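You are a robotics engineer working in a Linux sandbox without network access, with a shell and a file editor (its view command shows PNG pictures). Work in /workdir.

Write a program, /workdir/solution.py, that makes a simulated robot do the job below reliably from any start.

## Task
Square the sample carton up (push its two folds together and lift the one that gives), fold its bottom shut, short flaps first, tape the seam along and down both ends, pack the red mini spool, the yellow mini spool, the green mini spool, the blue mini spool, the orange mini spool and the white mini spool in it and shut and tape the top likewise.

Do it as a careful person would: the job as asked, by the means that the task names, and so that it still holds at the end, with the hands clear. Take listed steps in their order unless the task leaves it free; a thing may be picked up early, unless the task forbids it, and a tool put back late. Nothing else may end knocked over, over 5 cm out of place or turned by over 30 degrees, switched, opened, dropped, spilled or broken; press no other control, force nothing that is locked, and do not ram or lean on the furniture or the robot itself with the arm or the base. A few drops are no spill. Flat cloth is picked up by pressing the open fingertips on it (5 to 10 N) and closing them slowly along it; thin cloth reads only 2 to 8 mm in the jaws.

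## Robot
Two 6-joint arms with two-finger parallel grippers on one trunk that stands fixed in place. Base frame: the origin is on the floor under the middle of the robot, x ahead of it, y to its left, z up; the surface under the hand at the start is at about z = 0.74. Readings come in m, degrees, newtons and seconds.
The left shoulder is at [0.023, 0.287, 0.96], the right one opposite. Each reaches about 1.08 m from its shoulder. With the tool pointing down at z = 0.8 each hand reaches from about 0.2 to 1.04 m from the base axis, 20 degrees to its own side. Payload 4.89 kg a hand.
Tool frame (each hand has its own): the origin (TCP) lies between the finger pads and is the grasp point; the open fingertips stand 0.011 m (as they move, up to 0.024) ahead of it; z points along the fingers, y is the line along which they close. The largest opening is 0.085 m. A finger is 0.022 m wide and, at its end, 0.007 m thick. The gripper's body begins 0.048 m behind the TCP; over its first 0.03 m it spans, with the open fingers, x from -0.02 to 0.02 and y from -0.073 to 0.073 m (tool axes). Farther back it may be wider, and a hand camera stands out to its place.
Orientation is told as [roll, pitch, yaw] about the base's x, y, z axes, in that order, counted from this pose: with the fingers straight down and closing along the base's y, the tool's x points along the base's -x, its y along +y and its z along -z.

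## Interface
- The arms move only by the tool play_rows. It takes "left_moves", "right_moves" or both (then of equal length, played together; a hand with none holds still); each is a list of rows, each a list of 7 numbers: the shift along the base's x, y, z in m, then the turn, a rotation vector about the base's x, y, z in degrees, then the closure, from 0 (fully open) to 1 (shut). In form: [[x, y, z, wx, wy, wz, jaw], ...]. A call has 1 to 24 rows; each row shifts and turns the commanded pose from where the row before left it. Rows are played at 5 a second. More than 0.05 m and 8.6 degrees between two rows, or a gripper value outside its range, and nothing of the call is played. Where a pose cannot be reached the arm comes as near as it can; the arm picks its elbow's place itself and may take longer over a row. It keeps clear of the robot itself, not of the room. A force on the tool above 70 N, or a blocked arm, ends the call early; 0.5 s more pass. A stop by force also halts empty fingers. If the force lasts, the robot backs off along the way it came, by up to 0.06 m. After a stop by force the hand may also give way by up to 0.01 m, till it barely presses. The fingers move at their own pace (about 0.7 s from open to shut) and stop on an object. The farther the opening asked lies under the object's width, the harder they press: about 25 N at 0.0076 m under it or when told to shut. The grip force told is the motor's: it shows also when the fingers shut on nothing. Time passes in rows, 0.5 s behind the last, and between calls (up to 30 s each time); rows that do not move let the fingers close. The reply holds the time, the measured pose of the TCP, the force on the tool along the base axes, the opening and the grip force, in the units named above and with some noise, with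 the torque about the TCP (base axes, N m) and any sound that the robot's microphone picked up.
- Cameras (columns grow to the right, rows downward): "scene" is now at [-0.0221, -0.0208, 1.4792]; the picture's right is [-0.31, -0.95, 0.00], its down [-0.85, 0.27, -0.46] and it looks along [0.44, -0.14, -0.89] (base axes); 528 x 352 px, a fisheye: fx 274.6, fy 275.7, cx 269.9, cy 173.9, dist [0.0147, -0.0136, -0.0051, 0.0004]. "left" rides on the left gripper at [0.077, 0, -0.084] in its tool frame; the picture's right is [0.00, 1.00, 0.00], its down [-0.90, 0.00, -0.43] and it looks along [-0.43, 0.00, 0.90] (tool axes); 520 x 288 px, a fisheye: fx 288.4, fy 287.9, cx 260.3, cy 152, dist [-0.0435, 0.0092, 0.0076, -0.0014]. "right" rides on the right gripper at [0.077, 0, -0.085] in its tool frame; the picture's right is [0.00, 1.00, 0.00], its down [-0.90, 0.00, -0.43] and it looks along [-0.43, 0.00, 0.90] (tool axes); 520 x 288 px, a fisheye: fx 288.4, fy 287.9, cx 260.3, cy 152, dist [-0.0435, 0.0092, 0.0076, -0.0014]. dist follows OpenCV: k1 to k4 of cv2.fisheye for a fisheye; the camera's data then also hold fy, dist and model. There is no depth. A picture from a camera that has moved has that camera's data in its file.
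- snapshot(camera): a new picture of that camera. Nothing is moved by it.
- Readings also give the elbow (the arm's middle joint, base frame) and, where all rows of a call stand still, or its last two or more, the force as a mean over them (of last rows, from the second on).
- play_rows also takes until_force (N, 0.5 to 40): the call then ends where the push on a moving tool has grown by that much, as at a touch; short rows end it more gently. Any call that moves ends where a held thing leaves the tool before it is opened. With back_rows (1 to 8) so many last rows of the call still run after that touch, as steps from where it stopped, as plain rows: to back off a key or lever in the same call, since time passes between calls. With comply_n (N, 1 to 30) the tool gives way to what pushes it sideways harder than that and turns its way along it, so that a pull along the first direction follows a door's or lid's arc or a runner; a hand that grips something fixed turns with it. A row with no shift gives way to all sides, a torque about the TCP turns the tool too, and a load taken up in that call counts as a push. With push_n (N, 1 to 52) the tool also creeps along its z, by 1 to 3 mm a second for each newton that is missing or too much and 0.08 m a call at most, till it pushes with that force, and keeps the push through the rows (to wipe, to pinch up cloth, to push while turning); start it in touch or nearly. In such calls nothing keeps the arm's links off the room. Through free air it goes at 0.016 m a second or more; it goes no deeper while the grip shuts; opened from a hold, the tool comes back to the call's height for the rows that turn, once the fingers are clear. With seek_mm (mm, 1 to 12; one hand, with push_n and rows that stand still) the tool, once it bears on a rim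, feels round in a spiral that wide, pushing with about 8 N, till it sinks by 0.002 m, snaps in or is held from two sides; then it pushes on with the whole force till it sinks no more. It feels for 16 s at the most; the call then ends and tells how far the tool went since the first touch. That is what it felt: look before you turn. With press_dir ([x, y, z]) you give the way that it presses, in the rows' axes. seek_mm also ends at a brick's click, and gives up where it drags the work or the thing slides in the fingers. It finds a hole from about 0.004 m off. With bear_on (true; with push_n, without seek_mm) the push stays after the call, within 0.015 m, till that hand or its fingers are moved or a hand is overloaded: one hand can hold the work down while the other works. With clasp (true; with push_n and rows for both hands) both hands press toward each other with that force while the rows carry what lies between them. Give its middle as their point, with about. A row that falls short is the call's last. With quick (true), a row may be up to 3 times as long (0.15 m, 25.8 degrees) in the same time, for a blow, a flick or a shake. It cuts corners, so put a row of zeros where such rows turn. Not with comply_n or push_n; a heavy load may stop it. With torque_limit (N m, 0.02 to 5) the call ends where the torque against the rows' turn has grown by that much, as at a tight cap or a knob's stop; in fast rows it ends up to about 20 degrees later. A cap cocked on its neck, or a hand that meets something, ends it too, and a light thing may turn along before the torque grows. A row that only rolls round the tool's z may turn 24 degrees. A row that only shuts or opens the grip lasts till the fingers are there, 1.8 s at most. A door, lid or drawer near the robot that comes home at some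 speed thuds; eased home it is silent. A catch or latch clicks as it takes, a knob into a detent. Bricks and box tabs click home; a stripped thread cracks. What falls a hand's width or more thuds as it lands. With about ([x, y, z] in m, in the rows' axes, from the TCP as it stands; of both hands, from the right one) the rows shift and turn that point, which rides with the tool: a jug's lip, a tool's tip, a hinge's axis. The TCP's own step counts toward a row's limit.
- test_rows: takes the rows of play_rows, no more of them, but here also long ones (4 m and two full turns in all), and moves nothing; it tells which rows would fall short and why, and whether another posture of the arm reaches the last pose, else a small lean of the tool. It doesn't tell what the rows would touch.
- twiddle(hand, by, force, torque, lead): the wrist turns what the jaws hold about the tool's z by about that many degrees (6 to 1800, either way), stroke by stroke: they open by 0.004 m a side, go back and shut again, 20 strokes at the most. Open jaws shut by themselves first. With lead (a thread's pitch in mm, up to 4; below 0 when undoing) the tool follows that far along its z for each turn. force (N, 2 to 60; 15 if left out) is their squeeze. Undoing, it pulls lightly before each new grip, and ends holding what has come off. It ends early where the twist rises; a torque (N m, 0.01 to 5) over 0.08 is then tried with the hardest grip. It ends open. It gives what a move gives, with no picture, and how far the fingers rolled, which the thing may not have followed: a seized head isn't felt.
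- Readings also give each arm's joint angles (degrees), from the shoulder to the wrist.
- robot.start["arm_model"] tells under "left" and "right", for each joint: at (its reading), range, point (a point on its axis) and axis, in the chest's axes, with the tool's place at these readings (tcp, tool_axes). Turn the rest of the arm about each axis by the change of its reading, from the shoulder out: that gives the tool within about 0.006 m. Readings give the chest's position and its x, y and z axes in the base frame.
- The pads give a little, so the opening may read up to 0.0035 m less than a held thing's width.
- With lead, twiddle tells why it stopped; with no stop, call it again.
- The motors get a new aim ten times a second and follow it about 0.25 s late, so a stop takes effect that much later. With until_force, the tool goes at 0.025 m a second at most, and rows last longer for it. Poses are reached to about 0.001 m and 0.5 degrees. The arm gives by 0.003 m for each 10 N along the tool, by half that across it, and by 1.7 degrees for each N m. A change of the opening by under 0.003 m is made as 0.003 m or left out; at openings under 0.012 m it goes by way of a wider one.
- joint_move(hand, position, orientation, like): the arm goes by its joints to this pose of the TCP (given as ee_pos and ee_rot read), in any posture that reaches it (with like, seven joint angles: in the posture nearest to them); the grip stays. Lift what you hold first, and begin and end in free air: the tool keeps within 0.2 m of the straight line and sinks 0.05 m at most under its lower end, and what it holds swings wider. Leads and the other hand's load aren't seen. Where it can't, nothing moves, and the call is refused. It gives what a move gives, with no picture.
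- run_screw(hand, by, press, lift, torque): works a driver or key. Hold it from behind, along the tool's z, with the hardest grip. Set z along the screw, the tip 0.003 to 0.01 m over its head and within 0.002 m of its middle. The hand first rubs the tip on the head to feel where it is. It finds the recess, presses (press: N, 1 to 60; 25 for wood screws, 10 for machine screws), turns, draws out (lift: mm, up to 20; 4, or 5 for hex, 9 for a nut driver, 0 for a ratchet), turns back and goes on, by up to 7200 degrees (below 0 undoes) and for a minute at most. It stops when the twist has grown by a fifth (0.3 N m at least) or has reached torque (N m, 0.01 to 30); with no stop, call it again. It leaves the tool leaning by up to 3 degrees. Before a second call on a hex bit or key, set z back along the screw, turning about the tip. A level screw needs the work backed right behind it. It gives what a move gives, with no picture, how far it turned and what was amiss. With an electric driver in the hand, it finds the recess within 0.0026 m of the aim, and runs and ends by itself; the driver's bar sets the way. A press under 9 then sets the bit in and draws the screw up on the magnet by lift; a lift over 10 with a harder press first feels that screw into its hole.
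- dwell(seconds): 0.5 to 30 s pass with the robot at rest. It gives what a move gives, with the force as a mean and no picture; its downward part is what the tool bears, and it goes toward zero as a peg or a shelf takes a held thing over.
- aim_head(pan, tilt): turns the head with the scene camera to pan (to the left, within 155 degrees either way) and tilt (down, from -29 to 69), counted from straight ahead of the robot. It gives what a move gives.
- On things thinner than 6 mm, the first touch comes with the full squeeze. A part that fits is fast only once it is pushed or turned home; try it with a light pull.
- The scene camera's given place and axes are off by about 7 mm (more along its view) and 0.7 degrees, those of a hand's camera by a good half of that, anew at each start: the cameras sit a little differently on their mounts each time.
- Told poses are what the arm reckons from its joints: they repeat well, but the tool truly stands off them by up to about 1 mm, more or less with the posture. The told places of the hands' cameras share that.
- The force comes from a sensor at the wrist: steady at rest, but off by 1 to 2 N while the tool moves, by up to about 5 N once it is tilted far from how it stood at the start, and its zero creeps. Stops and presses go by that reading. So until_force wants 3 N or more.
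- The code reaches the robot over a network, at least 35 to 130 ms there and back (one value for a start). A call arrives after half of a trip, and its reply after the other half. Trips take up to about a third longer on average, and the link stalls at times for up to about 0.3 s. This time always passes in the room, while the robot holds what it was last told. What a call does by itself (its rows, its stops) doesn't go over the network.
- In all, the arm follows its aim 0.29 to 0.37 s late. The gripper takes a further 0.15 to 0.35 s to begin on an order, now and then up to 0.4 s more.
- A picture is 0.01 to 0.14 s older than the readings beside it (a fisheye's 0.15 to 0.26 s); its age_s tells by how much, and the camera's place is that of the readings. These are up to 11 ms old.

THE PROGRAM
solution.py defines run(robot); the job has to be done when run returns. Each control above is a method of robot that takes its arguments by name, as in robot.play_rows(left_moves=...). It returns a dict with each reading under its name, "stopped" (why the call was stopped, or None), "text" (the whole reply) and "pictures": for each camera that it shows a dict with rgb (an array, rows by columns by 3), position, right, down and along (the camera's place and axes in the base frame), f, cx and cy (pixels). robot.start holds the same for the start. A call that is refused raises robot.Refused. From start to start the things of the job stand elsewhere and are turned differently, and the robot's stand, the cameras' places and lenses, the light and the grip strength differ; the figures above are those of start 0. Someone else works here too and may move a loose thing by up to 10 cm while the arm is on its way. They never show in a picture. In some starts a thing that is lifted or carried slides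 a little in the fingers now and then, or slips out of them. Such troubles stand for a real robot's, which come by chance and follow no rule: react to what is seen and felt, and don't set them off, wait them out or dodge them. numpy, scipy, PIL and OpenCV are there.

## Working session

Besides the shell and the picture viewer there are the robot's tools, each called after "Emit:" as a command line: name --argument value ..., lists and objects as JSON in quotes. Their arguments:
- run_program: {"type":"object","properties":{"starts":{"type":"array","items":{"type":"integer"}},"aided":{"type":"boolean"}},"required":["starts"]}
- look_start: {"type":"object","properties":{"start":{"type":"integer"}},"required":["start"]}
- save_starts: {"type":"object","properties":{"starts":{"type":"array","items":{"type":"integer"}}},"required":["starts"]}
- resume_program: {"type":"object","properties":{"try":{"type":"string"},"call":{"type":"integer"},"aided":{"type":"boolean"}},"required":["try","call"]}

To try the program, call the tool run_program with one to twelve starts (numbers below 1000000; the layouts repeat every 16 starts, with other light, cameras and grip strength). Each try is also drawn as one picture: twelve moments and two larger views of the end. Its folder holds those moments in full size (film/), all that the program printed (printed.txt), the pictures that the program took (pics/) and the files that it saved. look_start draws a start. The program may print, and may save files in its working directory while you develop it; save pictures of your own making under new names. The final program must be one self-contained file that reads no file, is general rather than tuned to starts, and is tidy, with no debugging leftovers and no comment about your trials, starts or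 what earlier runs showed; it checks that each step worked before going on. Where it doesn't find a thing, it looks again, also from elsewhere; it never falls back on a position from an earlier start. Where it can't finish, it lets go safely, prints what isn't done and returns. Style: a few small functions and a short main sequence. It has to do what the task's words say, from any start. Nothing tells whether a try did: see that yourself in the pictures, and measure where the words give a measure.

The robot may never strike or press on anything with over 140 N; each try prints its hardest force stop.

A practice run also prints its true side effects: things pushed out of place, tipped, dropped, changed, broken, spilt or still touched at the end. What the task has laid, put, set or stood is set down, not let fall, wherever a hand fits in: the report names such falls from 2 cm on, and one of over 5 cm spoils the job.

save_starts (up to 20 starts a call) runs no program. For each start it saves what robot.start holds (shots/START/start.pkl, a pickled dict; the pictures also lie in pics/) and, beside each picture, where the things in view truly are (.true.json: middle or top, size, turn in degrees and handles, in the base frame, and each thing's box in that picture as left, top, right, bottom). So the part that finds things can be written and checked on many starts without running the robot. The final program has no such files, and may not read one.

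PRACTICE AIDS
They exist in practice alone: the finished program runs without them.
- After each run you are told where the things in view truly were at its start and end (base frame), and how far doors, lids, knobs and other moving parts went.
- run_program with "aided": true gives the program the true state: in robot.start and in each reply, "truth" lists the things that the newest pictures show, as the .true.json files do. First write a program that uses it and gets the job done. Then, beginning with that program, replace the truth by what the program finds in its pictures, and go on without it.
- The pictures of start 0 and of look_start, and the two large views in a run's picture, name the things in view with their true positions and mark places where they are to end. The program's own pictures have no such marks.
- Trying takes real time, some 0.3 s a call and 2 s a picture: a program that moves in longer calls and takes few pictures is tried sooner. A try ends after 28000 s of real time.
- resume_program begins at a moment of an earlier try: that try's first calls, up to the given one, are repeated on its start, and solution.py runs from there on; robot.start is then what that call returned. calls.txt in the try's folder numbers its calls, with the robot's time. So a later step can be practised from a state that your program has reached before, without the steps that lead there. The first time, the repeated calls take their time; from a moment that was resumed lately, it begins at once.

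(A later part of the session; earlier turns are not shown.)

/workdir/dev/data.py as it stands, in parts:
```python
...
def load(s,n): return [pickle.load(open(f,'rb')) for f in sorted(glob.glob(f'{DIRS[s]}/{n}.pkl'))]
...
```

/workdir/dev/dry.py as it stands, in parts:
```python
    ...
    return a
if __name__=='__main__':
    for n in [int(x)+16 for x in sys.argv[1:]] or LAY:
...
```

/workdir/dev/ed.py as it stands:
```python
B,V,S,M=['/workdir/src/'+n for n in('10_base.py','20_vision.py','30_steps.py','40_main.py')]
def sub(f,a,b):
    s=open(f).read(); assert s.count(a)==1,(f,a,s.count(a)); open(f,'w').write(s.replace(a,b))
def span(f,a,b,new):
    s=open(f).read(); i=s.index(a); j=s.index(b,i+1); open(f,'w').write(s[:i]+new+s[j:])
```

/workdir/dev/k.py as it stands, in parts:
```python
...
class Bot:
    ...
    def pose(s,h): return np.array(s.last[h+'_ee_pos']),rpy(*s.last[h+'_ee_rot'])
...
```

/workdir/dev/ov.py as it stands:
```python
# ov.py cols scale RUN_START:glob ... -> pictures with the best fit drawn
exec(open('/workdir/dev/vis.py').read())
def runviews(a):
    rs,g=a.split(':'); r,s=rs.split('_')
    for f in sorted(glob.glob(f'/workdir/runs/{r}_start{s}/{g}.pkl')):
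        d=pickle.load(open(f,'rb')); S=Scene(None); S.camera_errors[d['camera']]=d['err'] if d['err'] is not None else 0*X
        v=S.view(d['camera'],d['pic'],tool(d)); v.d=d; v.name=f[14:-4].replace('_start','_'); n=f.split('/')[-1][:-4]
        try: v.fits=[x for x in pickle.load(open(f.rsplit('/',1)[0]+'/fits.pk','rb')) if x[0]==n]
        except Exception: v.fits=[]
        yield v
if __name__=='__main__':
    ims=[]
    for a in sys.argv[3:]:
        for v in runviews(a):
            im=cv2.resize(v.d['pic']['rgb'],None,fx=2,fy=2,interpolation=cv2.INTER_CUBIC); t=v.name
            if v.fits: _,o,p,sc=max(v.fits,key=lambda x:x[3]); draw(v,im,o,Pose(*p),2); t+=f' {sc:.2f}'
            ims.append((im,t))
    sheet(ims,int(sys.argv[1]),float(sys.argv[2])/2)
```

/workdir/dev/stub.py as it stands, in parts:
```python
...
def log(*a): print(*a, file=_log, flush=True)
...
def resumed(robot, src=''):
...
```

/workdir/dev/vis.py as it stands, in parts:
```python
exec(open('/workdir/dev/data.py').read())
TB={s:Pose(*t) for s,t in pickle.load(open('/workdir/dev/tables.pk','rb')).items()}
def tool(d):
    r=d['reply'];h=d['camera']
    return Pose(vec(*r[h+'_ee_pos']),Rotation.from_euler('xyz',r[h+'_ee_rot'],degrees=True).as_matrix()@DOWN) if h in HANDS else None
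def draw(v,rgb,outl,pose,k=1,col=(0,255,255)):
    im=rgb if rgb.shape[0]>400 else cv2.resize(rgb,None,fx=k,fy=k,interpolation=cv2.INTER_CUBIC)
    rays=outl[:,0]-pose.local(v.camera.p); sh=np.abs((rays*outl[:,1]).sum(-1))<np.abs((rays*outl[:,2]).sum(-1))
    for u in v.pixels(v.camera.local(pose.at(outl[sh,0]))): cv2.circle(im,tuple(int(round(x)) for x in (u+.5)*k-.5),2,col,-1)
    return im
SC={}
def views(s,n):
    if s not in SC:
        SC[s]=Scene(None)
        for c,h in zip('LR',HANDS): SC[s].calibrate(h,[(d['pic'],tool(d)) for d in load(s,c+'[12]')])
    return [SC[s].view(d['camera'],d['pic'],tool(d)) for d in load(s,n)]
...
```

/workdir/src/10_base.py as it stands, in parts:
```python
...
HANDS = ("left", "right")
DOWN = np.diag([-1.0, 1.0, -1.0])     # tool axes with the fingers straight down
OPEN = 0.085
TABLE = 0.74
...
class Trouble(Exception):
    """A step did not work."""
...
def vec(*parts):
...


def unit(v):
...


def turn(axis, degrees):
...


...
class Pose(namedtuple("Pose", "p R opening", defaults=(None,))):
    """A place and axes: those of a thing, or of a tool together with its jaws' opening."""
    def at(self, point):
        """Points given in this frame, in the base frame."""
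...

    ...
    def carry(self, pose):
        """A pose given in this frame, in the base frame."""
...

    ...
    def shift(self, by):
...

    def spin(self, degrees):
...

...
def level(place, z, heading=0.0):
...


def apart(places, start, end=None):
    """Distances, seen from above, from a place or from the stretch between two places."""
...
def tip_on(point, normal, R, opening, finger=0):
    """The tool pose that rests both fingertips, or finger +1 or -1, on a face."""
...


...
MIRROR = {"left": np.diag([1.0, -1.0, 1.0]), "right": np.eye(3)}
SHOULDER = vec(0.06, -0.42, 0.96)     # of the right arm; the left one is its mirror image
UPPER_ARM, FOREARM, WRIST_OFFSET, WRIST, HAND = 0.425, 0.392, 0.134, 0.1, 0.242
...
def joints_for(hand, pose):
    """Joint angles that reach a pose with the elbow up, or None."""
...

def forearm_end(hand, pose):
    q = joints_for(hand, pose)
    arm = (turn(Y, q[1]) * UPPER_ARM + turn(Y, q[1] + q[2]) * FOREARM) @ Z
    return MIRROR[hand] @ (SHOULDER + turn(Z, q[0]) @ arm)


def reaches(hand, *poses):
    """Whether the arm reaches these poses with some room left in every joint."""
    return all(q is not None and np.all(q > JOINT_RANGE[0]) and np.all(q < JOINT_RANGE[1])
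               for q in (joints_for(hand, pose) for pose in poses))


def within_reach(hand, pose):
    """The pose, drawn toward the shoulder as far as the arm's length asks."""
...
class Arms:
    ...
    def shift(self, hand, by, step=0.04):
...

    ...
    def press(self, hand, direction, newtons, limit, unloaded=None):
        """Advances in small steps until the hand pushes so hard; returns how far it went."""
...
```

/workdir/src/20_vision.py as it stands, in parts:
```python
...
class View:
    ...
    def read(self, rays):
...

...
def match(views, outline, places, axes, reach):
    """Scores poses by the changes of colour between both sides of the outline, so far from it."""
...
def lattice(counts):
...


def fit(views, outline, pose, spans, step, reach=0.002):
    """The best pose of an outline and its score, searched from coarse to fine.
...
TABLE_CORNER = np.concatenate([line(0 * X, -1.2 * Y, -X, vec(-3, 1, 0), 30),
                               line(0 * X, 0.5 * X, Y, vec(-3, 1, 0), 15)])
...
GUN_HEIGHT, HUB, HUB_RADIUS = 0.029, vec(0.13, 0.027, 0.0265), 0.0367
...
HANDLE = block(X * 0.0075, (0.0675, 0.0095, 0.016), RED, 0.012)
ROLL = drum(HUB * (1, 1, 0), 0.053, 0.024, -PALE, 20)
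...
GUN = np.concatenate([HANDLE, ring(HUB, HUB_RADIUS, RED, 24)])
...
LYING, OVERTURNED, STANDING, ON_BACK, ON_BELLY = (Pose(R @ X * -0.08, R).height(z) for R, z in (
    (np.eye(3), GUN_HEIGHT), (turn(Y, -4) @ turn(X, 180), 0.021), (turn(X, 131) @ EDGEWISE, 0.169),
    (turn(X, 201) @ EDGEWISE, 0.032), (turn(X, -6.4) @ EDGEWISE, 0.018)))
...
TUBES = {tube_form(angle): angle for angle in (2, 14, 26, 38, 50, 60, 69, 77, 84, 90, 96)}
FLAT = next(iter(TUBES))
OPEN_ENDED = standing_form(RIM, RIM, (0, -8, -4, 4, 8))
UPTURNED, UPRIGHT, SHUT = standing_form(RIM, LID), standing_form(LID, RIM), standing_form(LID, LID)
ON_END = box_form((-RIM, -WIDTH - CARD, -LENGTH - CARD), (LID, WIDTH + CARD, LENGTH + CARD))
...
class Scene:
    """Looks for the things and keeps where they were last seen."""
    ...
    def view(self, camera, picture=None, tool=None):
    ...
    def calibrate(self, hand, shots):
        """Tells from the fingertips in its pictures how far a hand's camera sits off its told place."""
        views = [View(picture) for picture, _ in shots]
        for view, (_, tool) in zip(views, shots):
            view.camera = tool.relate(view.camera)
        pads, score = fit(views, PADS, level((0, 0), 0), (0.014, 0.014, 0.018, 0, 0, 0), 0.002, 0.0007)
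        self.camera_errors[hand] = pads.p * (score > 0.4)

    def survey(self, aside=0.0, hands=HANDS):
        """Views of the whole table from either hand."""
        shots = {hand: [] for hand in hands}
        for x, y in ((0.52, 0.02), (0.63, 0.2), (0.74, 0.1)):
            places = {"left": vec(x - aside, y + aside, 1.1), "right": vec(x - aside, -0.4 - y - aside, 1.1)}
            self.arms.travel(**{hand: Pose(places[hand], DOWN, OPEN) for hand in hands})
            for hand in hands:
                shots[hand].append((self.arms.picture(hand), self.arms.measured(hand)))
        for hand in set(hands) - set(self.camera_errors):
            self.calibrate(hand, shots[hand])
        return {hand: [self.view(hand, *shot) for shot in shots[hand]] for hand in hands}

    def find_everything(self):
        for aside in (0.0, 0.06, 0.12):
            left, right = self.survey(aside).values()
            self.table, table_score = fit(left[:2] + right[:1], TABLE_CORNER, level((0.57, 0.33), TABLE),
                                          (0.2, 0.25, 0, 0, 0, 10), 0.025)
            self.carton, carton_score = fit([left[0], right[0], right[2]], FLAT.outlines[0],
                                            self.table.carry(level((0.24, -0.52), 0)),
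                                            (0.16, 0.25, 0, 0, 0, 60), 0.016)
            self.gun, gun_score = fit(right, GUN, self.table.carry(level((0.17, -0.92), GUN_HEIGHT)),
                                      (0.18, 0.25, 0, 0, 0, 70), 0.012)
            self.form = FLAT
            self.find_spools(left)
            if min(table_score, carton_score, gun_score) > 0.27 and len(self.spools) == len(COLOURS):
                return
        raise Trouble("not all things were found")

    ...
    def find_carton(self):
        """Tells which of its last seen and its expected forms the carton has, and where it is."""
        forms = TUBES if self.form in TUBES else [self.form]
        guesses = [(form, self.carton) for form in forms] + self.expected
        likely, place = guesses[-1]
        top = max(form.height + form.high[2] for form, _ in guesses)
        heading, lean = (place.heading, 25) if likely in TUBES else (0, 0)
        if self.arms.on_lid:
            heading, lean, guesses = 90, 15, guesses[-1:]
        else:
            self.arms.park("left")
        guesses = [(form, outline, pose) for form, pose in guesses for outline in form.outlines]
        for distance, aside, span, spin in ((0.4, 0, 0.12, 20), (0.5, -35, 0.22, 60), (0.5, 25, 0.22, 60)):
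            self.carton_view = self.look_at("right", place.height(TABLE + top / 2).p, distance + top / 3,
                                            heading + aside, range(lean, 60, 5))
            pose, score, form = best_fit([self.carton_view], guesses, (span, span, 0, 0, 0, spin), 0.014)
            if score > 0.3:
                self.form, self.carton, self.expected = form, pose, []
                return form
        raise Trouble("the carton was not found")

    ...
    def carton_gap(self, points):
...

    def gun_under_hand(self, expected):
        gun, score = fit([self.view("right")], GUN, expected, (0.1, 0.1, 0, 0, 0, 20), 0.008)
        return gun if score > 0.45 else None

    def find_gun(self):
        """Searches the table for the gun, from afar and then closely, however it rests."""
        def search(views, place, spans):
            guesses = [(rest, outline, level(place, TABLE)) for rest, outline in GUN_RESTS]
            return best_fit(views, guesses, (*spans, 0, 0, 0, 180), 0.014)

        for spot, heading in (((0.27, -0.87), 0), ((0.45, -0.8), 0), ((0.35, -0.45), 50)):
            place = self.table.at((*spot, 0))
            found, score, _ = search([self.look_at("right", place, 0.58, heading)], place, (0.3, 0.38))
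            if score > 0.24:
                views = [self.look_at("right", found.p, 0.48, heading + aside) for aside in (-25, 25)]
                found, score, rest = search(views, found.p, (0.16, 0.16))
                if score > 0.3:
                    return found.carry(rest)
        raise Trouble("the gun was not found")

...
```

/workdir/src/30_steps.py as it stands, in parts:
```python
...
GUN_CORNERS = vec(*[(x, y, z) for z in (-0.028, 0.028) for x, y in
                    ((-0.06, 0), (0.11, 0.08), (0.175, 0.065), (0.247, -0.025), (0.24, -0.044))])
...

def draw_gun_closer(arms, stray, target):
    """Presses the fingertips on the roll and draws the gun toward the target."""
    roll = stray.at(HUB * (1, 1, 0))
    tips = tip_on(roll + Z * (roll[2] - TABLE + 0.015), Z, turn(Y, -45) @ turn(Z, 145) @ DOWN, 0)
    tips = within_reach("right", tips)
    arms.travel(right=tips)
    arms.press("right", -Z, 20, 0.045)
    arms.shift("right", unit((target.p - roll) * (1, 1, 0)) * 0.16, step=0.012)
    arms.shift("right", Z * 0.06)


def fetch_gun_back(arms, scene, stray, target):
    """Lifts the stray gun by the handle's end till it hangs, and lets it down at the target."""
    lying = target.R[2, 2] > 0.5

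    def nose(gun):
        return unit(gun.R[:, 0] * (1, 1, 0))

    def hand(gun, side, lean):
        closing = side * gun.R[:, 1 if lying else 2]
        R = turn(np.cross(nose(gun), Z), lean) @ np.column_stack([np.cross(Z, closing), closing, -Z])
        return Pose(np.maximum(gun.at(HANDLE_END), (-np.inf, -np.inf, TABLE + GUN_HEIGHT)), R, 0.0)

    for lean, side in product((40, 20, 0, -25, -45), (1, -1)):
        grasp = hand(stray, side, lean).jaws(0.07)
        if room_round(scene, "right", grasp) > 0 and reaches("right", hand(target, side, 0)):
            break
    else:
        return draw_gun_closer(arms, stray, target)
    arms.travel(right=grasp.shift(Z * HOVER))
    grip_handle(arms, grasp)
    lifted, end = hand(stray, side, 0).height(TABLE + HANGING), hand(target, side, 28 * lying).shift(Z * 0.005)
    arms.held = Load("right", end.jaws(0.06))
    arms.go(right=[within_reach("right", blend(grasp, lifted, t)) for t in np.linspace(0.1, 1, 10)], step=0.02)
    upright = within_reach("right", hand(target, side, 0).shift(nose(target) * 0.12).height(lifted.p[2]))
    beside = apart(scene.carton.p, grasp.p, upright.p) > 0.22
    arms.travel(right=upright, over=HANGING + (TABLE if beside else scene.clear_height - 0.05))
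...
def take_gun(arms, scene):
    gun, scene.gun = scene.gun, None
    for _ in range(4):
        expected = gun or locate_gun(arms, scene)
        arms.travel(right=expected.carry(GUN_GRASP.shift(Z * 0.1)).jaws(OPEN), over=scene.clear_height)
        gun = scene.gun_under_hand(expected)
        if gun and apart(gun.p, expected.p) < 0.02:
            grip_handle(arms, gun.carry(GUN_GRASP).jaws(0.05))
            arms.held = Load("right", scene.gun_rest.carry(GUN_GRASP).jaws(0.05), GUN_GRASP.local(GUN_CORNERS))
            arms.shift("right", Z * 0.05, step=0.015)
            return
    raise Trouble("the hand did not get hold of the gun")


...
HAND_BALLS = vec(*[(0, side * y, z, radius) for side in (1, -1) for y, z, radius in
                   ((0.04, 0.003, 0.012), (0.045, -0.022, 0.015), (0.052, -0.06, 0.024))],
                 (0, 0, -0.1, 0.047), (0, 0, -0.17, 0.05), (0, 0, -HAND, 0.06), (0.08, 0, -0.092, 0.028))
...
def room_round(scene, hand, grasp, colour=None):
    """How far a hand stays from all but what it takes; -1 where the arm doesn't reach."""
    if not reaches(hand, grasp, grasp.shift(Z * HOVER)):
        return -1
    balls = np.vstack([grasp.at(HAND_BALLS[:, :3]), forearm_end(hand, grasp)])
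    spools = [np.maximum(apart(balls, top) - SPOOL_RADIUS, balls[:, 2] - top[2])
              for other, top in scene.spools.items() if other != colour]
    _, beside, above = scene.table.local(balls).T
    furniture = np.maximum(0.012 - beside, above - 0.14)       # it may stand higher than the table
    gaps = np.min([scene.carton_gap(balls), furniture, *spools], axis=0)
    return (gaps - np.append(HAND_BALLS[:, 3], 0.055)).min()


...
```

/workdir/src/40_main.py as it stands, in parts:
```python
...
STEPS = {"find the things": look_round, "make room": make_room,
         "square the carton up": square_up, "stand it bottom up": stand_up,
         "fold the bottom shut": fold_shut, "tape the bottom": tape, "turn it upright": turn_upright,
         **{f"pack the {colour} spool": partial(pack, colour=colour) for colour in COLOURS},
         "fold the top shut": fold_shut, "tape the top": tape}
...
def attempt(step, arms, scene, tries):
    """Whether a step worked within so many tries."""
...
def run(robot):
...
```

View /workdir/pics/v.png

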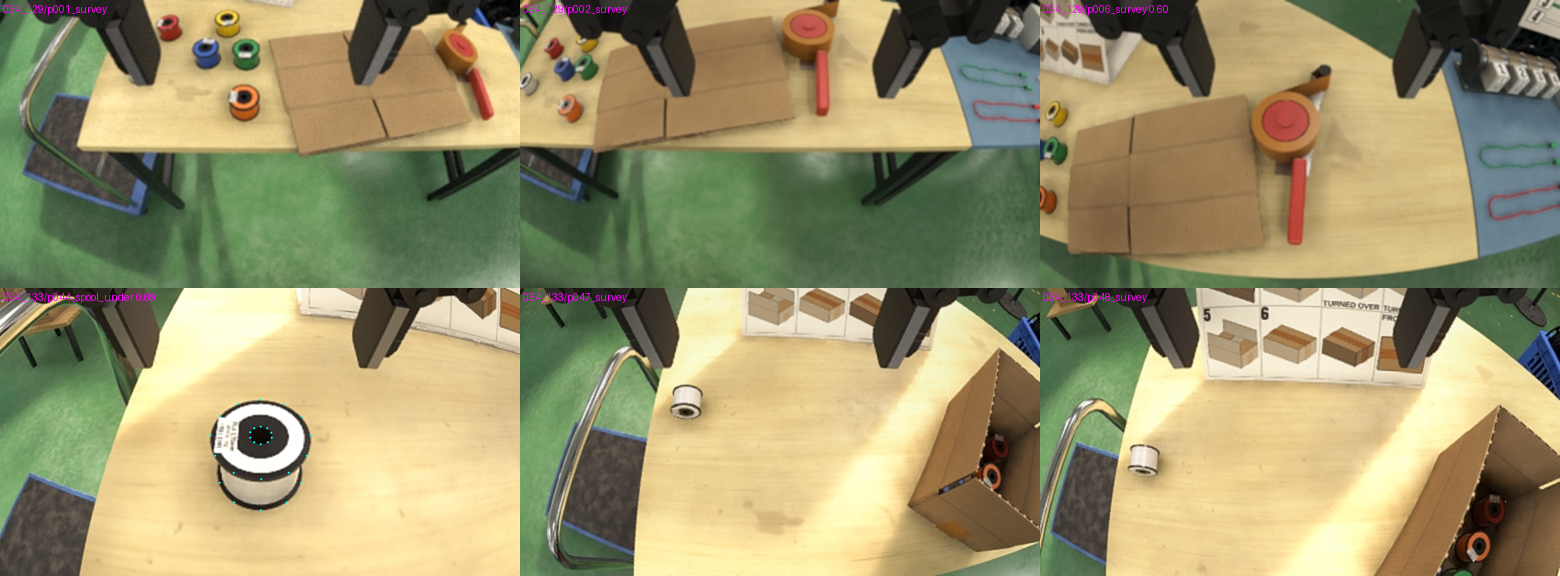

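```bash
cd /workdir; cat > dev/sc.py <<'E'
import re,sys,glob
for f in sorted(sum([glob.glob(f'/workdir/runs/{a}*/log.txt') for a in sys.argv[1:]],[])):
    o=f.split('runs/')[1][:-8].replace('_start','_')+' '
    secs=open(f).read().split('## ')
    o+=' '.join(re.findall(r' s0\.(\d+)',secs[1])[2:5])+' |'
    K={}
    for sec in secs[2:]:
        for m in re.finditer(r'# p\d+_(\w+).*\n((?:    fit.*\n)+)',sec):
            k=sec[:3]+sec[9:10] if m[1]=='find_carton' else m[1][:7]
            if k.startswith('pac'): k='pac'
            K.setdefault(k,[]).append(max(int(x) for x in re.findall(r' s-?0\.(\d+)',m[2])))
    print(o,' '.join(f'{k}{min(v)}' for k,v in sorted(K.items())))
E
python3 dev/sc.py 052 053 054 | sed 's/gun_//g; s/spool_u/sp/; s/fol/f/g; s/tap/t/g'; dev/lq 054_126 | grep -A48 "right hand lost" | cut -c1-120
```

```text
052_100 50 32 54 | fb44 ft46 in_63 und66 pac44 sp61 sque36 stab37 tb33 tt44 turp45
052_101 49 35 53 | fb38 ft42 in_59 und65 pac39 sp45 sque37 stab36 tb33 tt42 turp39
052_102 46 36 55 | fb41 ft43 in_57 und65 pac42 sp66 sque36 stab36 tb34 tt44 turp44
052_103 32 33 47 | find_gu52 fb48 ft45 in_26 und65 pac40 sp40 sque37 stab37 tb33 tt43 turp46
052_104 50 39 55 | fb47 ft43 in_61 und67 pac42 sp60 sque36 stab37 tb36 tt49 turp47
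052_105 40 37 37 | fb45 ft50 in_66 und45 pac42 sp11 sque32 stab33 tb41 tt43 turp44
052_106 55 34 57 | fb45 ft42 in_54 und64 pac42 sp55 sque39 stab39 tb35 tt45 turp44
052_107 36 35 49 | find_gu48 fb45 ft41 in_55 und66 pac36 sp45 sque38 stab38 tb35 tt44 turp44
052_108 40 36 52 | find_gu51 fb46 in_61 und61 sp61 sque38 stab37 tb34
052_109 42 36 51 | fb43 ft44 in_55 und67 pac39 sp51 sque32 stab32 tb38 tt41 turp45
052_110 42 37 56 | fb45 ft43 in_60 und68 pac42 sp50 sque33 stab36 tb32 tt43 turp46
052_111 53 34 50 | fb46 ft45 in_64 und64 pac44 sp59 sque40 stab40 tb40 tt44 turp44
053_108 40 36 52 | find_gu42 fb43 ft42 in_61 und64 pac41 sp66 sque38 stab38 tb36 tt46 turp48
053_112 38 39 47 | fb46 ft46 in_63 und64 pac41 sp46 sque35 stab35 tb37 tt47 turp48
053_113 31 35 54 | fb45 ft44 in_56 und66 pac43 sp54 sque42 stab41 tb36 tt45 turp49
053_114 46 35 52 | fb48 ft45 in_63 und65 pac43 sp39 sque40 stab40 tb41 tt46 turp50
053_115 55 32 54 | fb42 ft38 in_58 und67 pac36 sp54 sque36 stab37 tb35 tt40 turp42
053_116 50 34 52 | find_gu47 fb49 ft47 in_64 und62 pac45 sp50 sque36 stab37 tb36 tt46 turp47
053_117 39 34 52 | find_gu45 fb43 ft44 in_9 und61 pac42 sp49 sque37 stab38 tb41 tt45 turp46
053_118 50 37 54 | fb51 ft49 in_54 und65 pac50 sp63 sque35 stab36 tb39 tt50 turp51
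053_119 40 35 48 | fb51 ft48 in_56 und66 pac42 sp42 sque40 stab41 tb36 tt49 turp52
053_120 46 37 55 | find_gu54 fb44 ft41 in_52 und70 pac41 sp59 sque33 stab33 tb33 tt38 turp46
053_121 46 39 54 | fb43 ft45 in_54 und62 pac38 sp54 sque41 stab42 tb36 tt48 turp49
053_122 55 31 57 | fb45 ft39 in_60 und66 pac37 sp61 sque39 stab39 tb37 tt41 turp41
054_123 34 38 49 | fb56 ft53 in_64 und66 pac49 sp52 sque40 stab43 tb37 tt48 turp53
054_124 39 36 51 | fb53 ft54 in_62 und62 pac52 sp61 sque37 stab38 tb36 tt46 turp54
054_125 40 33 52 | fb48 ft43 in_60 und68 pac41 sp56 sque41 stab41 tb38 tt44 turp46
054_126 39 34 53 | find_gu41 fb50 ft45 in_52 und67 pac43 sp44 sque37 stab39 tb31 tt50 turp48
054_127 51 31 52 | fb47 ft44 in_58 und65 pac43 sp52 sque38 stab38 tb37 tt44 turp42
054_128 42 30 49 | find_gu52 fb48 ft50 in_51 und68 pac45 sp17 sque36 stab36 tb38 tt49 turp50
054_129 36 24 53 | survey50
054_130 45 30 53 | fb58 ft53 in_60 und65 pac52 sp39 sque43 stab43 tb39 tt47 turp55
054_131 56 33 54 | fb50 ft46 in_62 und67 pac46 sp54 sque38 stab37 tb37 tt42 turp46
054_132 53 35 53 | fb46 ft46 in_59 und68 pac44 sp64 sque35 stab35 tb35 tt42 turp43
054_133 48 33 59 | fb48 in_64 und67 pac48 sp50 sque39 stab38 tb35 turp47
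054_134 47 32 58 | fb50 ft50 in_64 und65 pac49 sp69 sque38 stab38 tb36 tt50 turp52
 !! 831.0 Trouble('the right hand lost what it carried')
832.5 let_go.gr r[929 -260 976] e[0 0 0] F[-2 2 0] o30 
834.9 let_go. r[915 -292 1010] e[1 1 0] F[-2 1 0] o30 
838.6 let_go.pa r[499 -450 1080] e[-1 0 0] F[1 0 0] o85 
## tape the top 838.6
842.0 look_at.st r[735 -271 1082] e[0 0 0] F[-1 0 0] o85 
 # p059_find_carton | box [ 0.736 -0.111 0.792] h55.5 s0.50
845.8 look_at.st r[763 -490 1195] e[0 0 0] F[0 0 0] o85 
 # p060_find_gun | [ 0.933 -0.140 0.74 ] h-129.2 s0.41
873.6 look_at.st r[818 -86 1093] e[0 1 0] F[0 -1 0] o85 
 # p061_find_gun 
876.6 look_at.st r[819 -194 1092] e[0 0 0] F[0 0 0] o85 
 # p062_find_gun | [ 0.934 -0.141 0.74 ] h-129.9 s0.54
896.6 fetch_gun.tr r[997 -67 845] e[0 -1 1] F[-2 2 0] o70 
 ! stopped 899.5 stopped in row 6 (right hand): the arm was blocked; the commanded pose is now the measured one
899.5 grip_hand. r[1001 -66 806] e[0 0 0] F[-1 2 -1] o70 
 !! 899.5 Trouble('stopped in row 6 (right hand): the arm was blocked; the commanded pose is now the measured one')
901.0 let_go.gr r[1000 -66 807] e[0 0 0] F[-1 2 -1] o78 
902.5 let_go. r[977 -94 842] e[-1 -1 0] F[-1 2 0] o78 
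910.4 let_go.pa r[499 -449 1079] e[-1 1 -1] F[1 0 0] o85 
## tape the top 910.4
913.9 look_at.st r[737 -271 1082] e[0 0 0] F[-1 0 0] o85 
 # p063_find_carton | box [ 0.738 -0.110 0.792] h55.8 s0.51
917.7 look_at.st r[764 -489 1196] e[0 0 1] F[0 0 0] o85 
 # p064_find_gun | [ 0.934 -0.14 0.74 ] h-128.6 s0.41
945.3 look_at.st r[819 -87 1093] e[0 0 0] F[1 0 0] o85 
 # p065_find_gun 
948.4 look_at.st r[819 -193 1094] e[0 0 1] F[0 0 0] o85 
 # p066_find_gun | [ 0.934 -0.141 0.74 ] h-129.2 s0.54
968.4 fetch_gun.tr r[996 -67 844] e[1 -2 0] F[-1 2 0] o70 
 ! stopped 971.0 stopped in row 5 (right hand): the arm was blocked; the commanded pose is now the measured one
971.0 grip_hand. r[1001 -65 807] e[0 0 0] F[-1 2 0] o70 
 !! 971.0 Trouble('stopped in row 5 (right hand): the arm was blocked; the commanded pose is now the measured one')
972.5 let_go.gr r[1000 -65 807] e[0 0 0] F[-1 2 0] o78 
974.1 let_go. r[977 -93 841] e[-1 0 0] F[-2 2 0] o78 
981.7 let_go.pa r[500 -450 1080] e[0 -1 0] F[1 0 0] o85 
## tape the top 981.7
985.1 look_at.st r[738 -271 1082] e[0 -1 0] F[-1 0 1] o85 
 # p067_find_carton | box [ 0.739 -0.110 0.792] h56.0 s0.50
989.1 look_at.st r[764 -489 1195] e[0 0 0] F[0 0 0] o85 
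 # p068_find_gun | [ 0.932 -0.141 0.74 ] h-128.1 s0.41
1015.4 look_at.st r[818 -88 1092] e[1 0 0] F[1 0 0] o85 
 # p069_find_gun 
1018.5 look_at.st r[817 -195 1093] e[0 0 1] F[0 0 0] o85 
 # p070_find_gun | [ 0.934 -0.141 0.74 ] h-128.8 s0.53
1038.6 fetch_gun.tr r[995 -65 843] e[0 0 -1] F[-1 2 0] o70 
 ! stopped 1041.3 stopped in row 5 (right hand): the arm was blocked; the commanded pose is now the measured one
1041.3 grip_hand. r[998 -65 804] e[0 0 0] F[-1 2 -1] o70 
 !! 1041.3 Trouble('stopped in row 5 (right hand): the arm was blocked; the commanded pose is now the measured one')
```

```bash
cd /workdir; python3 dev/ov.py 2 1.2 '054_126:p060*' '054_126:p062*'; ls runs/054_start126/film; dev/lq 054_126 | grep -B6 "right hand lost" | cut -c1-120; ls runs/054_start126/pics | tail -3
```

```text
00_0s.png
01_30s.png
02_79s.png
03_134s.png
04_174s.png
05_246s.png
06_312s.png
07_435s.png
08_548s.png
09_680s.png
10_945s.png
11_1063s.png
816.9 grip_hand. r[793 -561 769] e[0 -1 0] F[0 3 -1] o50 
818.4 grip_hand.gr r[793 -562 769] e[0 -1 0] F[2 2 1] o22 
820.0 take_gun.sh r[793 -561 818] e[0 0 -1] F[0 3 -5] o22 
828.7 tape_seam.tr r[882 -479 976] e[-1 -1 0] F[-2 1 -4] o22 
 ! stopped 831.0 stopped in row 6 (right hand): the held thing left the tool; the commanded pose is now the measured one
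831.0 tape_seam. r[929 -260 975] e[0 0 0] F[-2 1 0] o0 
 !! 831.0 Trouble('the right hand lost what it carried')
416_right.png
418_right.json
418_right.png
```

View /workdir/pics/v.png

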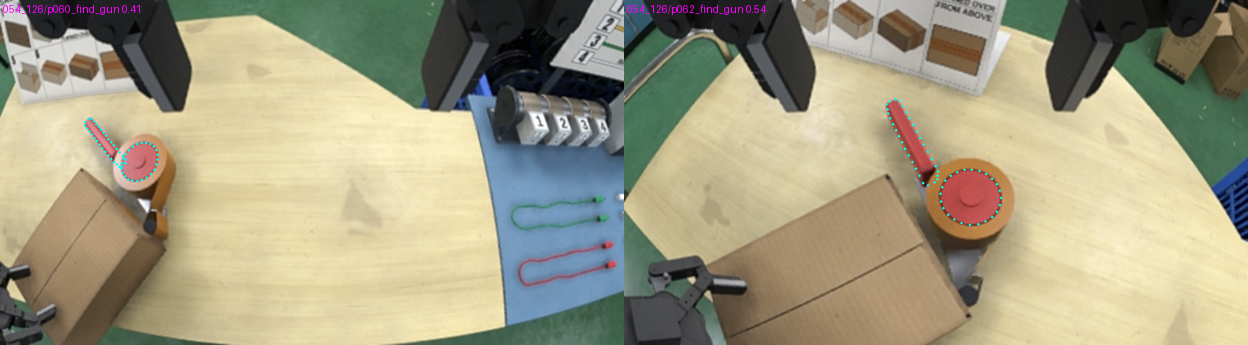

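```bash
cd /workdir && cat > dev/st.py <<'E'
exec(open('/workdir/dev/ov.py').read().split("if __name__")[0])
FORMS = [*TUBES, OPEN_ENDED, UPTURNED, UPRIGHT, SHUT, ON_END]
def _rich(v): return (Pose(*v[1:]) if v[0] == 'P' else FORMS[v[1]]) if isinstance(v, tuple) else {k: _rich(x) for k, x in v.items()} if isinstance(v, dict) else [_rich(x) for x in v] if isinstance(v, list) else v
def state(run,t):
    r,s=run.split('_'); d=pickle.load(open(f'/workdir/runs/{r}_start{s}/state.pk','rb')); A,S=_rich(d[min(d,key=lambda k:abs(k-t))]); sc=Scene(None); vars(sc).update(S); return A,sc
def links(hand,pose):
    q=joints_for(hand,pose); M=MIRROR[hand]; Rz=turn(Z,q[0])
    elbow=M@(SHOULDER+Rz@turn(Y,q[1])@Z*UPPER_ARM); fe=forearm_end(hand,pose); w2=fe+M@Rz@Y*WRIST_OFFSET; w3=pose.p-pose.R[:,2]*HAND
    return q,elbow,fe,w2,w3
E
cat > /tmp/e4.py <<'E'
exec(open('/workdir/dev/st.py').read())
A,s=state('054_126',899.5); P=A['told']['right']; print(P, s.carton.p, s.table.p)
q,*L=links('right',P); print(q.round()); 
for n,p in zip(('elbow','forearm end','wrist2','wrist3'),L): print(n,p,s.carton_gap(p).round(3))
print([s.carton_gap(L[0]+(L[1]-L[0])*t).round(3) for t in np.linspace(0,1,6)])
Pl=A['told']['left']; q,*K=links('left',Pl); print(Pl.p,q.round(),K)
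E
python3 /tmp/e4.py; sed -n 1,40p dev/dry.py | cut -c1-220
```

```text
Pose(p=array([ 1.0009, -0.0659,  0.8064]), R=array([[ 0.4424,  0.7666,  0.4654],
       [ 0.5405, -0.642 ,  0.5438],
       [ 0.7157,  0.011 , -0.6983]]), opening=0.07) [ 0.7364 -0.1118  0.7928] [0.6274 0.3816 0.74  ]
[  6.  74.  40. 151.  61. 146.]
elbow [ 0.4667 -0.3769  1.0755] 0.283
forearm end [ 0.8226 -0.3392  0.9157] 0.076
wrist2 [ 0.8085 -0.206   0.9157] 0.07
wrist3 [ 0.8883 -0.1975  0.9754] 0.13
[np.float64(0.283), np.float64(0.236), np.float64(0.19), np.float64(0.143), np.float64(0.102), np.float64(0.076)]
[ 0.6738 -0.0687  0.8594] [ 27.  42.  98. 182.  84.  -6.] [array([0.3136, 0.2917, 1.276 ]), array([0.5367, 0.1788, 0.974 ]), array([0.4762, 0.0593, 0.974 ]), array([0.5431, 0.0254, 1.0401])]
# offline run of the whole program on the known layouts (true poses, no physics)
exec(open('/workdir/dev/data.py').read())
import os; os.chdir('/tmp'); import k as K
TB={s:Pose(*t) for s,t in pickle.load(open('/workdir/dev/tables.pk','rb')).items()}
class Dry(Arms):
    def __init__(s):
        s.told={h:Pose(MIRROR[h]@vec(.7,-.45 if h=='right' else -.1,CRUISE),DOWN,OPEN) for h in HANDS}; s.goal=dict(s.told); s.reply={}; s.bad={}; s.n=0; s.gap=(1,); s.rows=0; s.held=None; s.on_lid=False; s.step=''; s.pl
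    sounds=property(lambda s:'rip snap',lambda s,v:None)
    def measured(s,h): return s.told[h]
    def check_hold(s): pass
    def wait(s,t): s.rows+=5*t
    def force(s,h):
        s.n+=1; return vec(1,1,0)*10*s.n*(h=='left')
    def press(s,*a,**k): return .015 if a[0]=='right' and a[1][2]==0 and a[1][1]>0 else 0
    def grip(s,h,o):
        s.go(**{h:s.goal[h].jaws(o)}); return {'grip_handle':.022,'take_spool':.054}.get(sys._getframe(1).f_code.co_name,.004)
    def play(s,rows):
        f=sys._getframe(1); s.rows+=len(rows)+3
        while f.f_code.co_name in('go','shift','grip'): f=f.f_back
        nm=s.step[-6:]+'/'+(f.f_code.co_name+str(f.f_lineno-f.f_code.co_firstlineno) if f.f_code.co_name!='travel' else f.f_back.f_code.co_name+'.tr')
        for r in rows[::-3][::-1]:
            q={h:joints_for(h,r[h]) for h in HANDS}
            for h in HANDS:
                if q[h] is None: s.bad[nm+':'+h[0]]=None
                elif np.any(q[h]<JOINT_RANGE[0]-3) or np.any(q[h]>JOINT_RANGE[1]+3): s.bad.setdefault(nm+':'+h[0],q[h].astype(int).tolist())
                if q[h] is not None: s.reply[h+'_joint angles']=np.insert(q[h],2,0)
            for h in HANDS:
              if q[h] is not None and s.step:
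                for part,(A,B,rad) in K.segs(h,q[h]).items():
                    P=np.linspace(A,B,10); t=s.T.local(P)
                    g={'trolley':np.hypot(apart(t,vec(.04,.08,0),vec(.37,.02,0)),np.maximum(0,t[:,2]-.12))}
                    if part[0] in'wfe' and part[:2]!='fi': g['table']=np.maximum(t[:,2],-t[:,0])
                    if s.L['leaflet']:
                        l=level(s.L['leaflet']['centre'],TABLE,s.L['leaflet']['yaw']).local(P); g['leaflet']=np.max([np.abs(l[:,0])-.21,l[:,2]-.265,(np.abs(l[:,1])-.096+l[:,2]*.36)*.94],0)
                    for k,v in g.items():
                        if v.min()-rad<.015: s.bad[f'{nm}:{h[0]}:{k}']=min((round(float(v.min()-rad),3),part),s.bad.get(f'{nm}:{h[0]}:{k}',(1,)))
            if s.held and len(s.held.corners)>1 and nm.endswith('.tr') and 'steady' not in nm:
                P=r['right'].at(s.held.corners); g={'gun-box':s.scene.carton_gap(P),'hand-box':s.scene.carton_gap(r['right'].at(HAND_BALLS[:,:3]))-HAND_BALLS[:,3]}
                if s.L['leaflet']:
                    l=level(s.L['leaflet']['centre'],TABLE,s.L['leaflet']['yaw']).local(P); g['gun-leaflet']=np.max([np.abs(l[:,0])-.21,l[:,2]-.265,(np.abs(l[:,1])-.096+l[:,2]*.36)*.94],0)
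```

```bash
cd /workdir; cat > /tmp/e5.py <<'E'
exec(open('/workdir/dev/st.py').read())
from multiprocessing import Pool
def job(run):
    r,s=run.split('/')[-1].split('_start'); rs=f'{r}_{s}'; L=open(run+'/log.txt').read()
    S=Scene(None); D=[pickle.load(open(f'{run}/p00{i}_survey.pkl','rb')) for i in range(1,7)]
    sh={h:[(d['pic'],tool(d)) for d in D if d['camera']==h] for h in HANDS}
    for h in HANDS: S.calibrate(h,sh[h])
    left,right=[[S.view(h,*x) for x in sh[h]] for h in HANDS]; o=rs
    T=[fit(left[:2]+right[:1],TABLE_CORNER,level((0.57,0.33),TABLE),(0.2,0.25,0,0,0,10),0.025,k) for k in(.002,.005)]
    o+=f' T {T[0][1]:.2f} {T[1][1]:.2f} {1000*apart(T[0][0].p,T[1][0].p):.0f}mm'
    C=[fit([left[0],right[0],right[2]],FLAT.outlines[0],T[1][0].carry(level((0.24,-0.52),0)),(0.16,0.25,0,0,0,60),0.016,.005)]
    C+=[fit([left[0],left[2],right[0],right[2]],FLAT.outlines[0],T[1][0].carry(level((0.24,-0.52),0)),(0.16,0.25,0,0,0,60),0.016,.005)]
    for (c,sc),V in zip(C,([left[0],right[0],right[2]],[left[0],left[2],right[0],right[2]])):
        P=lattice((40,40,0))*.004; P=P[np.linalg.norm(P,axis=1)>.025]
        w=match(V,FLAT.outlines[0],c.at(P),np.broadcast_to(c.R,(len(P),3,3)),.005).max(); o+=f' C {sc:.2f}/{w:.2f}'
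    K={}
    for sec in L.split('## ')[2:]:
        for n in re.findall(r'# (p\d+_find_carton)',sec):
            v=next(runviews(f'{rs}:{n}')); _,out,p,sc=max(v.fits,key=lambda x:x[3]); p=Pose(*p)
            P=lattice((25,25,0))*.008; P=P[np.linalg.norm(P,axis=1)>.04]
            m=lambda P:match([v],out,p.at(P),np.broadcast_to(p.R,(len(P),3,3)),.006).max()
            K.setdefault(sec[:3],[]).append((m(0*P[:1]),m(P) if sec[:3]!='pac' else 0))
    return o+' | '+' '.join(f'{k} {min(x[0] for x in v):.2f}/{max(x[1] for x in v):.2f}' for k,v in K.items() if k in('squ','sta','tap','fol'))
if __name__=='__main__':
    runs=[f'/workdir/runs/{r[:3]}_start{r[4:]}' for r in '052_100 052_103 052_105 052_109 052_110 053_113 053_120 053_122 054_126 054_128 054_129 054_130'.split()]
    print('\n'.join(Pool(2).map(job,runs)).replace('0.','.'))
E
time OMP_NUM_THREADS=1 python3 /tmp/e5.py; cat /tmp/d2.py | cut -c1-200; grep -n "def segs" -A10 dev/k.py | cut -c1-200
```

```text
052_100 T .50 .65 1mm C .49/.30 C .50/.27 | squ .46/.37 sta .46/.35 fol .56/.45 tap .49/.41
052_103 T .32 .51 1mm C .53/.31 C .46/.27 | squ .50/.40 sta .49/.32 fol .64/.39 tap .42/.39
052_105 T .40 .58 5mm C .53/.33 C .53/.33 | squ .41/.32 sta .44/.34 fol .64/.41 tap .50/.33
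052_109 T .42 .61 3mm C .51/.30 C .50/.29 | squ .44/.37 sta .43/.34 fol .60/.42 tap .59/.37
052_110 T .42 .60 1mm C .52/.31 C .51/.29 | squ .45/.29 sta .45/.32 fol .59/.37 tap .44/.39
053_113 T .31 .48 2mm C .49/.41 C .48/.38 | squ .61/.36 sta .60/.38 fol .61/.41 tap .49/.41
053_120 T .46 .63 2mm C .54/.32 C .53/.31 | squ .45/.38 sta .44/.37 fol .61/.40 tap .45/.40
053_122 T .55 .69 1mm C .48/.27 C .48/.26 | squ .53/.31 sta .53/.37 fol .61/.41 tap .54/.36
054_126 T .39 .59 2mm C .50/.31 C .49/.29 | squ .46/.32 sta .46/.29 fol .62/.37 tap .41/.32
054_128 T .42 .59 1mm C .46/.30 C .47/.31 | squ .44/.29 sta .44/.36 fol .61/.40 tap .51/.42
054_129 T .36 .54 3mm C .41/.34 C .42/.33 | 
054_130 T .45 .59 1mm C .47/.31 C .45/.29 | squ .54/.32 sta .54/.40 fol .67/.42 tap .56/.40
__name__='x'
exec(open('/workdir/dev/dry.py').read())
rng=np.random.default_rng(0)
for n in list(LAY)[::2]:
  for ri,(rest,_) in enumerate(GUN_RESTS):
    a=Dry(); s=a.scene=DryScene(a); s.L,s.T=a.L,a.T=LAY[n],TB[n]; TRUE.update(form=FLAT,pose=LAY[n]['flat'],log=[])
    a.step='x'; STEPS['find the things'](a,s); s.form=UPTURNED; s.carton=level(s.work.p,TABLE+RIM,55); TRUE.update(form=UPTURNED,pose=s.carton); a.park('left')
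    stray=s.T.carry(level((rng.uniform(.1,.35),rng.uniform(-1.05,-.85)),GUN_HEIGHT,rng.uniform(-180,180))).carry(rest)
    q=[stray]; s.gun=None; s.find_gun=lambda:q[-1]; f=fetch_gun_back
    def g(a,s,st,t): f(a,s,st,t); q.append(t.shift(unit(t.R[:,0]*(1,1,0))*-.06))
    fetch_gun_back=g
    try: STEPS['tape the bottom'](a,s)
    except Trouble as e: a.bad['T']=str(e)
    fetch_gun_back=f
    if a.bad: print(n%16,ri,a.bad,stray.at(HANDLE_END).round(2),round(stray.heading),s.gun_rest.p.round(2),s.work.p.round(2))
157:def segs(h,q):
158-    P,R=fk(h,q); a=unit(P[5]-P[4]); b=unit(P[6]-P[5]); z=R[:,2]
159-    return dict(upper=(P[1],P[2],.055),elbow=(P[2]+a*.02,P[3]-a*.01,.06),fore=(P[3],P[4],.042),w1=(P[4]-a*.02,P[5],.042),w2=(P[5]-b*.02,P[6],.042),w3=(P[6]-z*.02,P[8]-z*.11,.045),cam=(P[8]+R@V(.07
160-def sd(s,t):
161-    k=np.linspace(0,1,15)[:,None]; A=s[0]+(s[1]-s[0])*k; B=t[0]+(t[1]-t[0])*k
162-    return np.linalg.norm(A[:,None]-B[None],axis=2).min()-s[2]-t[2]
163-def gap(A,B): return min((round(sd(a,b),3),i,j) for i,a in A.items() for j,b in B.items())
real	1m1.882s
user	1m47.417s
sys	0m14.717s
```

```bash
cd /workdir && python3 - <<'E'
exec(open('dev/ed.py').read())
span(B,'def forearm_end','def reaches','''def wrist_joints(hand, pose):
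    """The places of the two joints at the forearm's end."""
    q = joints_for(hand, pose)
    arm = (turn(Y, q[1]) * UPPER_ARM + turn(Y, q[1] + q[2]) * FOREARM) @ Z
    return [MIRROR[hand] @ (SHOULDER + turn(Z, q[0]) @ (arm + Y * aside)) for aside in (0, WRIST_OFFSET)]


''')
sub(S,'forearm_end(hand, grasp)]','*wrist_joints(hand, grasp)]')
sub(S,'np.append(HAND_BALLS[:, 3], 0.055)','np.append(HAND_BALLS[:, 3], (0.06, 0.075))')
span(S,'def draw_gun_closer','def fetch_gun_back','''def draw_gun_closer(arms, scene, stray, target):
    """Presses the fingertips on the roll and draws the gun toward the target."""
    roll = stray.at(HUB * (1, 1, 0))
    over, way = roll + Z * (roll[2] - TABLE + 0.015), unit((target.p - roll) * (1, 1, 0)) * 0.16
    for short, lean, heading in product((0, 0.02, 0.04), (20, 35, 50), (0, 25, -25, 50, 75)):
        tips = tip_on(over - X * short, Z, turn(Z, heading) @ turn(Y, -lean) @ turn(Z, 145) @ DOWN, 0)
        if all(room_round(scene, "right", tips.shift(way * t - Z * 0.025)) > 0 for t in (0, 0.5, 1)):
            break
    else:
        raise Trouble("the gun is out of reach")
    arms.travel(right=tips)
    arms.press("right", -Z, 20, 0.045)
    arms.shift("right", way, step=0.012)
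    arms.shift("right", Z * 0.06)


''')
sub(S,'return draw_gun_closer(arms, stray, target)','return draw_gun_closer(arms, scene, stray, target)')
sub(V,'(0.2, 0.25, 0, 0, 0, 10), 0.025)','(0.2, 0.25, 0, 0, 0, 10), 0.025, 0.005)')
sub(V,'(0.16, 0.25, 0, 0, 0, 60), 0.016)','(0.16, 0.25, 0, 0, 0, 60), 0.016, 0.005)')
sub(V,'(0.18, 0.25, 0, 0, 0, 70), 0.012)','(0.18, 0.25, 0, 0, 0, 70), 0.012, 0.004)')
sub(V,'''        for distance, aside, span, spin in ((0.4, 0, 0.12, 20), (0.5, -35, 0.22, 60), (0.5, 25, 0.22, 60)):
''','''        for distance, aside, span, spin, enough in ((0.4, 0, 0.12, 20, 0.27), (0.47, -35, 0.22, 60, 0.24),
                                                    (0.47, 25, 0.22, 60, 0.2)):
''')
sub(V,'''            if score > 0.3:
                self.form''','''            if score > enough:
                self.form''')
sub(V,'pads.p * (score > 0.4)','pads.p * (score > 0.3)')
sub(V,'''self.arms.travel(**{hand: Pose(places[hand], DOWN, OPEN) for hand in hands})''','''self.arms.travel(**{hand: within_reach(hand, Pose(places[hand], DOWN, OPEN)) for hand in hands})''')
span(V,'    def gun_under_hand','    def find_gun','''    def gun_under_hand(self, expected, enough):
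        gun, score = fit([self.view("right")], GUN, expected, (0.1, 0.1, 0, 0, 0, 20), 0.008)
        return gun if score > enough else None

''')
sub(S,'''    for _ in range(4):
        expected''','''    for enough in (0.45, 0.4, 0.35, 0.3):
        expected''')
sub(S,'scene.gun_under_hand(expected)','scene.gun_under_hand(expected, enough)')
E
cat > /tmp/e6.py <<'E'
exec(open('/workdir/dev/st.py').read())
import collections
class Stop(Exception): pass
class A:
    def travel(s,right): raise Stop(sys._getframe(1).f_code.co_name,right)
rng=np.random.default_rng(1); bad=[]
def trial(s,gun):
    place=level(s.work.p+vec(0.06,-0.41,0),TABLE); handy=place.carry(LYING) if abs(gun.R[2,2])>.5 else place.spin(20).carry(STANDING)
    try: fetch_gun_back(A(),s,gun,handy)
    except Stop as e: return e.args
    except Trouble: return 'none',None
_,s=state('054_126',890); print(trial(s,level((.934,-.141),TABLE,-129.9).carry(LYING)))
for run in('054_126','054_132','054_128','054_124'):
  L=open(f'/workdir/runs/{run[:3]}_start{run[4:]}/log.txt').read()
  for t in re.findall(r'## tape the \w+ (\S+)',L)[:3:1]:
    _,s=state(run,float(t)+12); C=collections.Counter(); ready=s.carton.at((0,-.2,0))
    for i in range(150):
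        p=ready+vec(-.05,-.23,0)*rng.uniform(0,1)**2+rng.normal(0,.05,3); gun=level(p,TABLE,rng.uniform(-180,180)).carry([LYING,OVERTURNED,LYING,OVERTURNED,STANDING][i%5])
        if s.carton_gap(gun.at(np.vstack([GUN_CORNERS,ROLL[:,0],HANDLE[:,0]]))).min()<0: continue
        k=trial(s,gun)[0][:5]; C[k]+=1
        if k=='none': bad.append([*gun.at(HUB)[:2].round(2),i%5==4])
    print(run,FORMS.index(s.form),s.carton.p.round(2),dict(C))
print(np.array(bad)[::3].T)
E
python3 /tmp/e6.py
```

```text
('draw_gun_closer', Pose(p=array([ 0.9146, -0.1967,  0.8394]), R=array([[ 0.7698, -0.539 ,  0.342 ],
       [-0.5736, -0.8192,  0.    ],
       [ 0.2802, -0.1962, -0.9397]]), opening=0))
054_126 12 [ 0.75 -0.19  0.88] {'fetch': 74, 'draw_': 13, 'none': 1}
054_126 14 [ 0.73 -0.11  0.79] {'fetch': 77, 'draw_': 13}
054_126 14 [ 0.74 -0.11  0.79] {'fetch': 84, 'draw_': 15}
054_132 12 [ 0.67 -0.24  0.88] {'draw_': 11, 'fetch': 83}
054_132 14 [ 0.66 -0.2   0.79] {'fetch': 86, 'draw_': 8}
054_128 12 [ 0.75 -0.25  0.88] {'fetch': 83, 'draw_': 12, 'none': 1}
054_128 12 [ 0.76 -0.25  0.88] {'draw_': 30, 'fetch': 70}
054_128 14 [ 0.74 -0.11  0.79] {'fetch': 84, 'draw_': 4}
054_124 12 [ 0.69 -0.25  0.88] {'fetch': 83, 'draw_': 11}
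054_124 14 [ 0.69 -0.17  0.79] {'fetch': 88, 'draw_': 5}
[[ 1.06]
 [-0.16]
 [ 0.  ]]
```

```bash
cd /workdir && cat > dev/t10.py <<'E'
def test(robot):
    "resumes the job at the step that was running"
    a, s = resumed(robot); src = open('log.txt').read().split('state from ')[1].split()[0]
    steps = [n for n, t in re.findall(r'## (.*) (\S+)', open(src.replace('state.pk', 'log.txt')).read()) if float(t) <= a.reply['clock'] + .05]
    todo = list(STEPS)[list(STEPS).index(steps[-1]):]
    while todo and attempt(STEPS[todo[0]], a, s, 6): todo.pop(0)
    print('left to do', todo)
E
dev/build t10; grep " 838.6" runs/054_start126/calls.txt
```

```text
331 838.6 s play_rows
```

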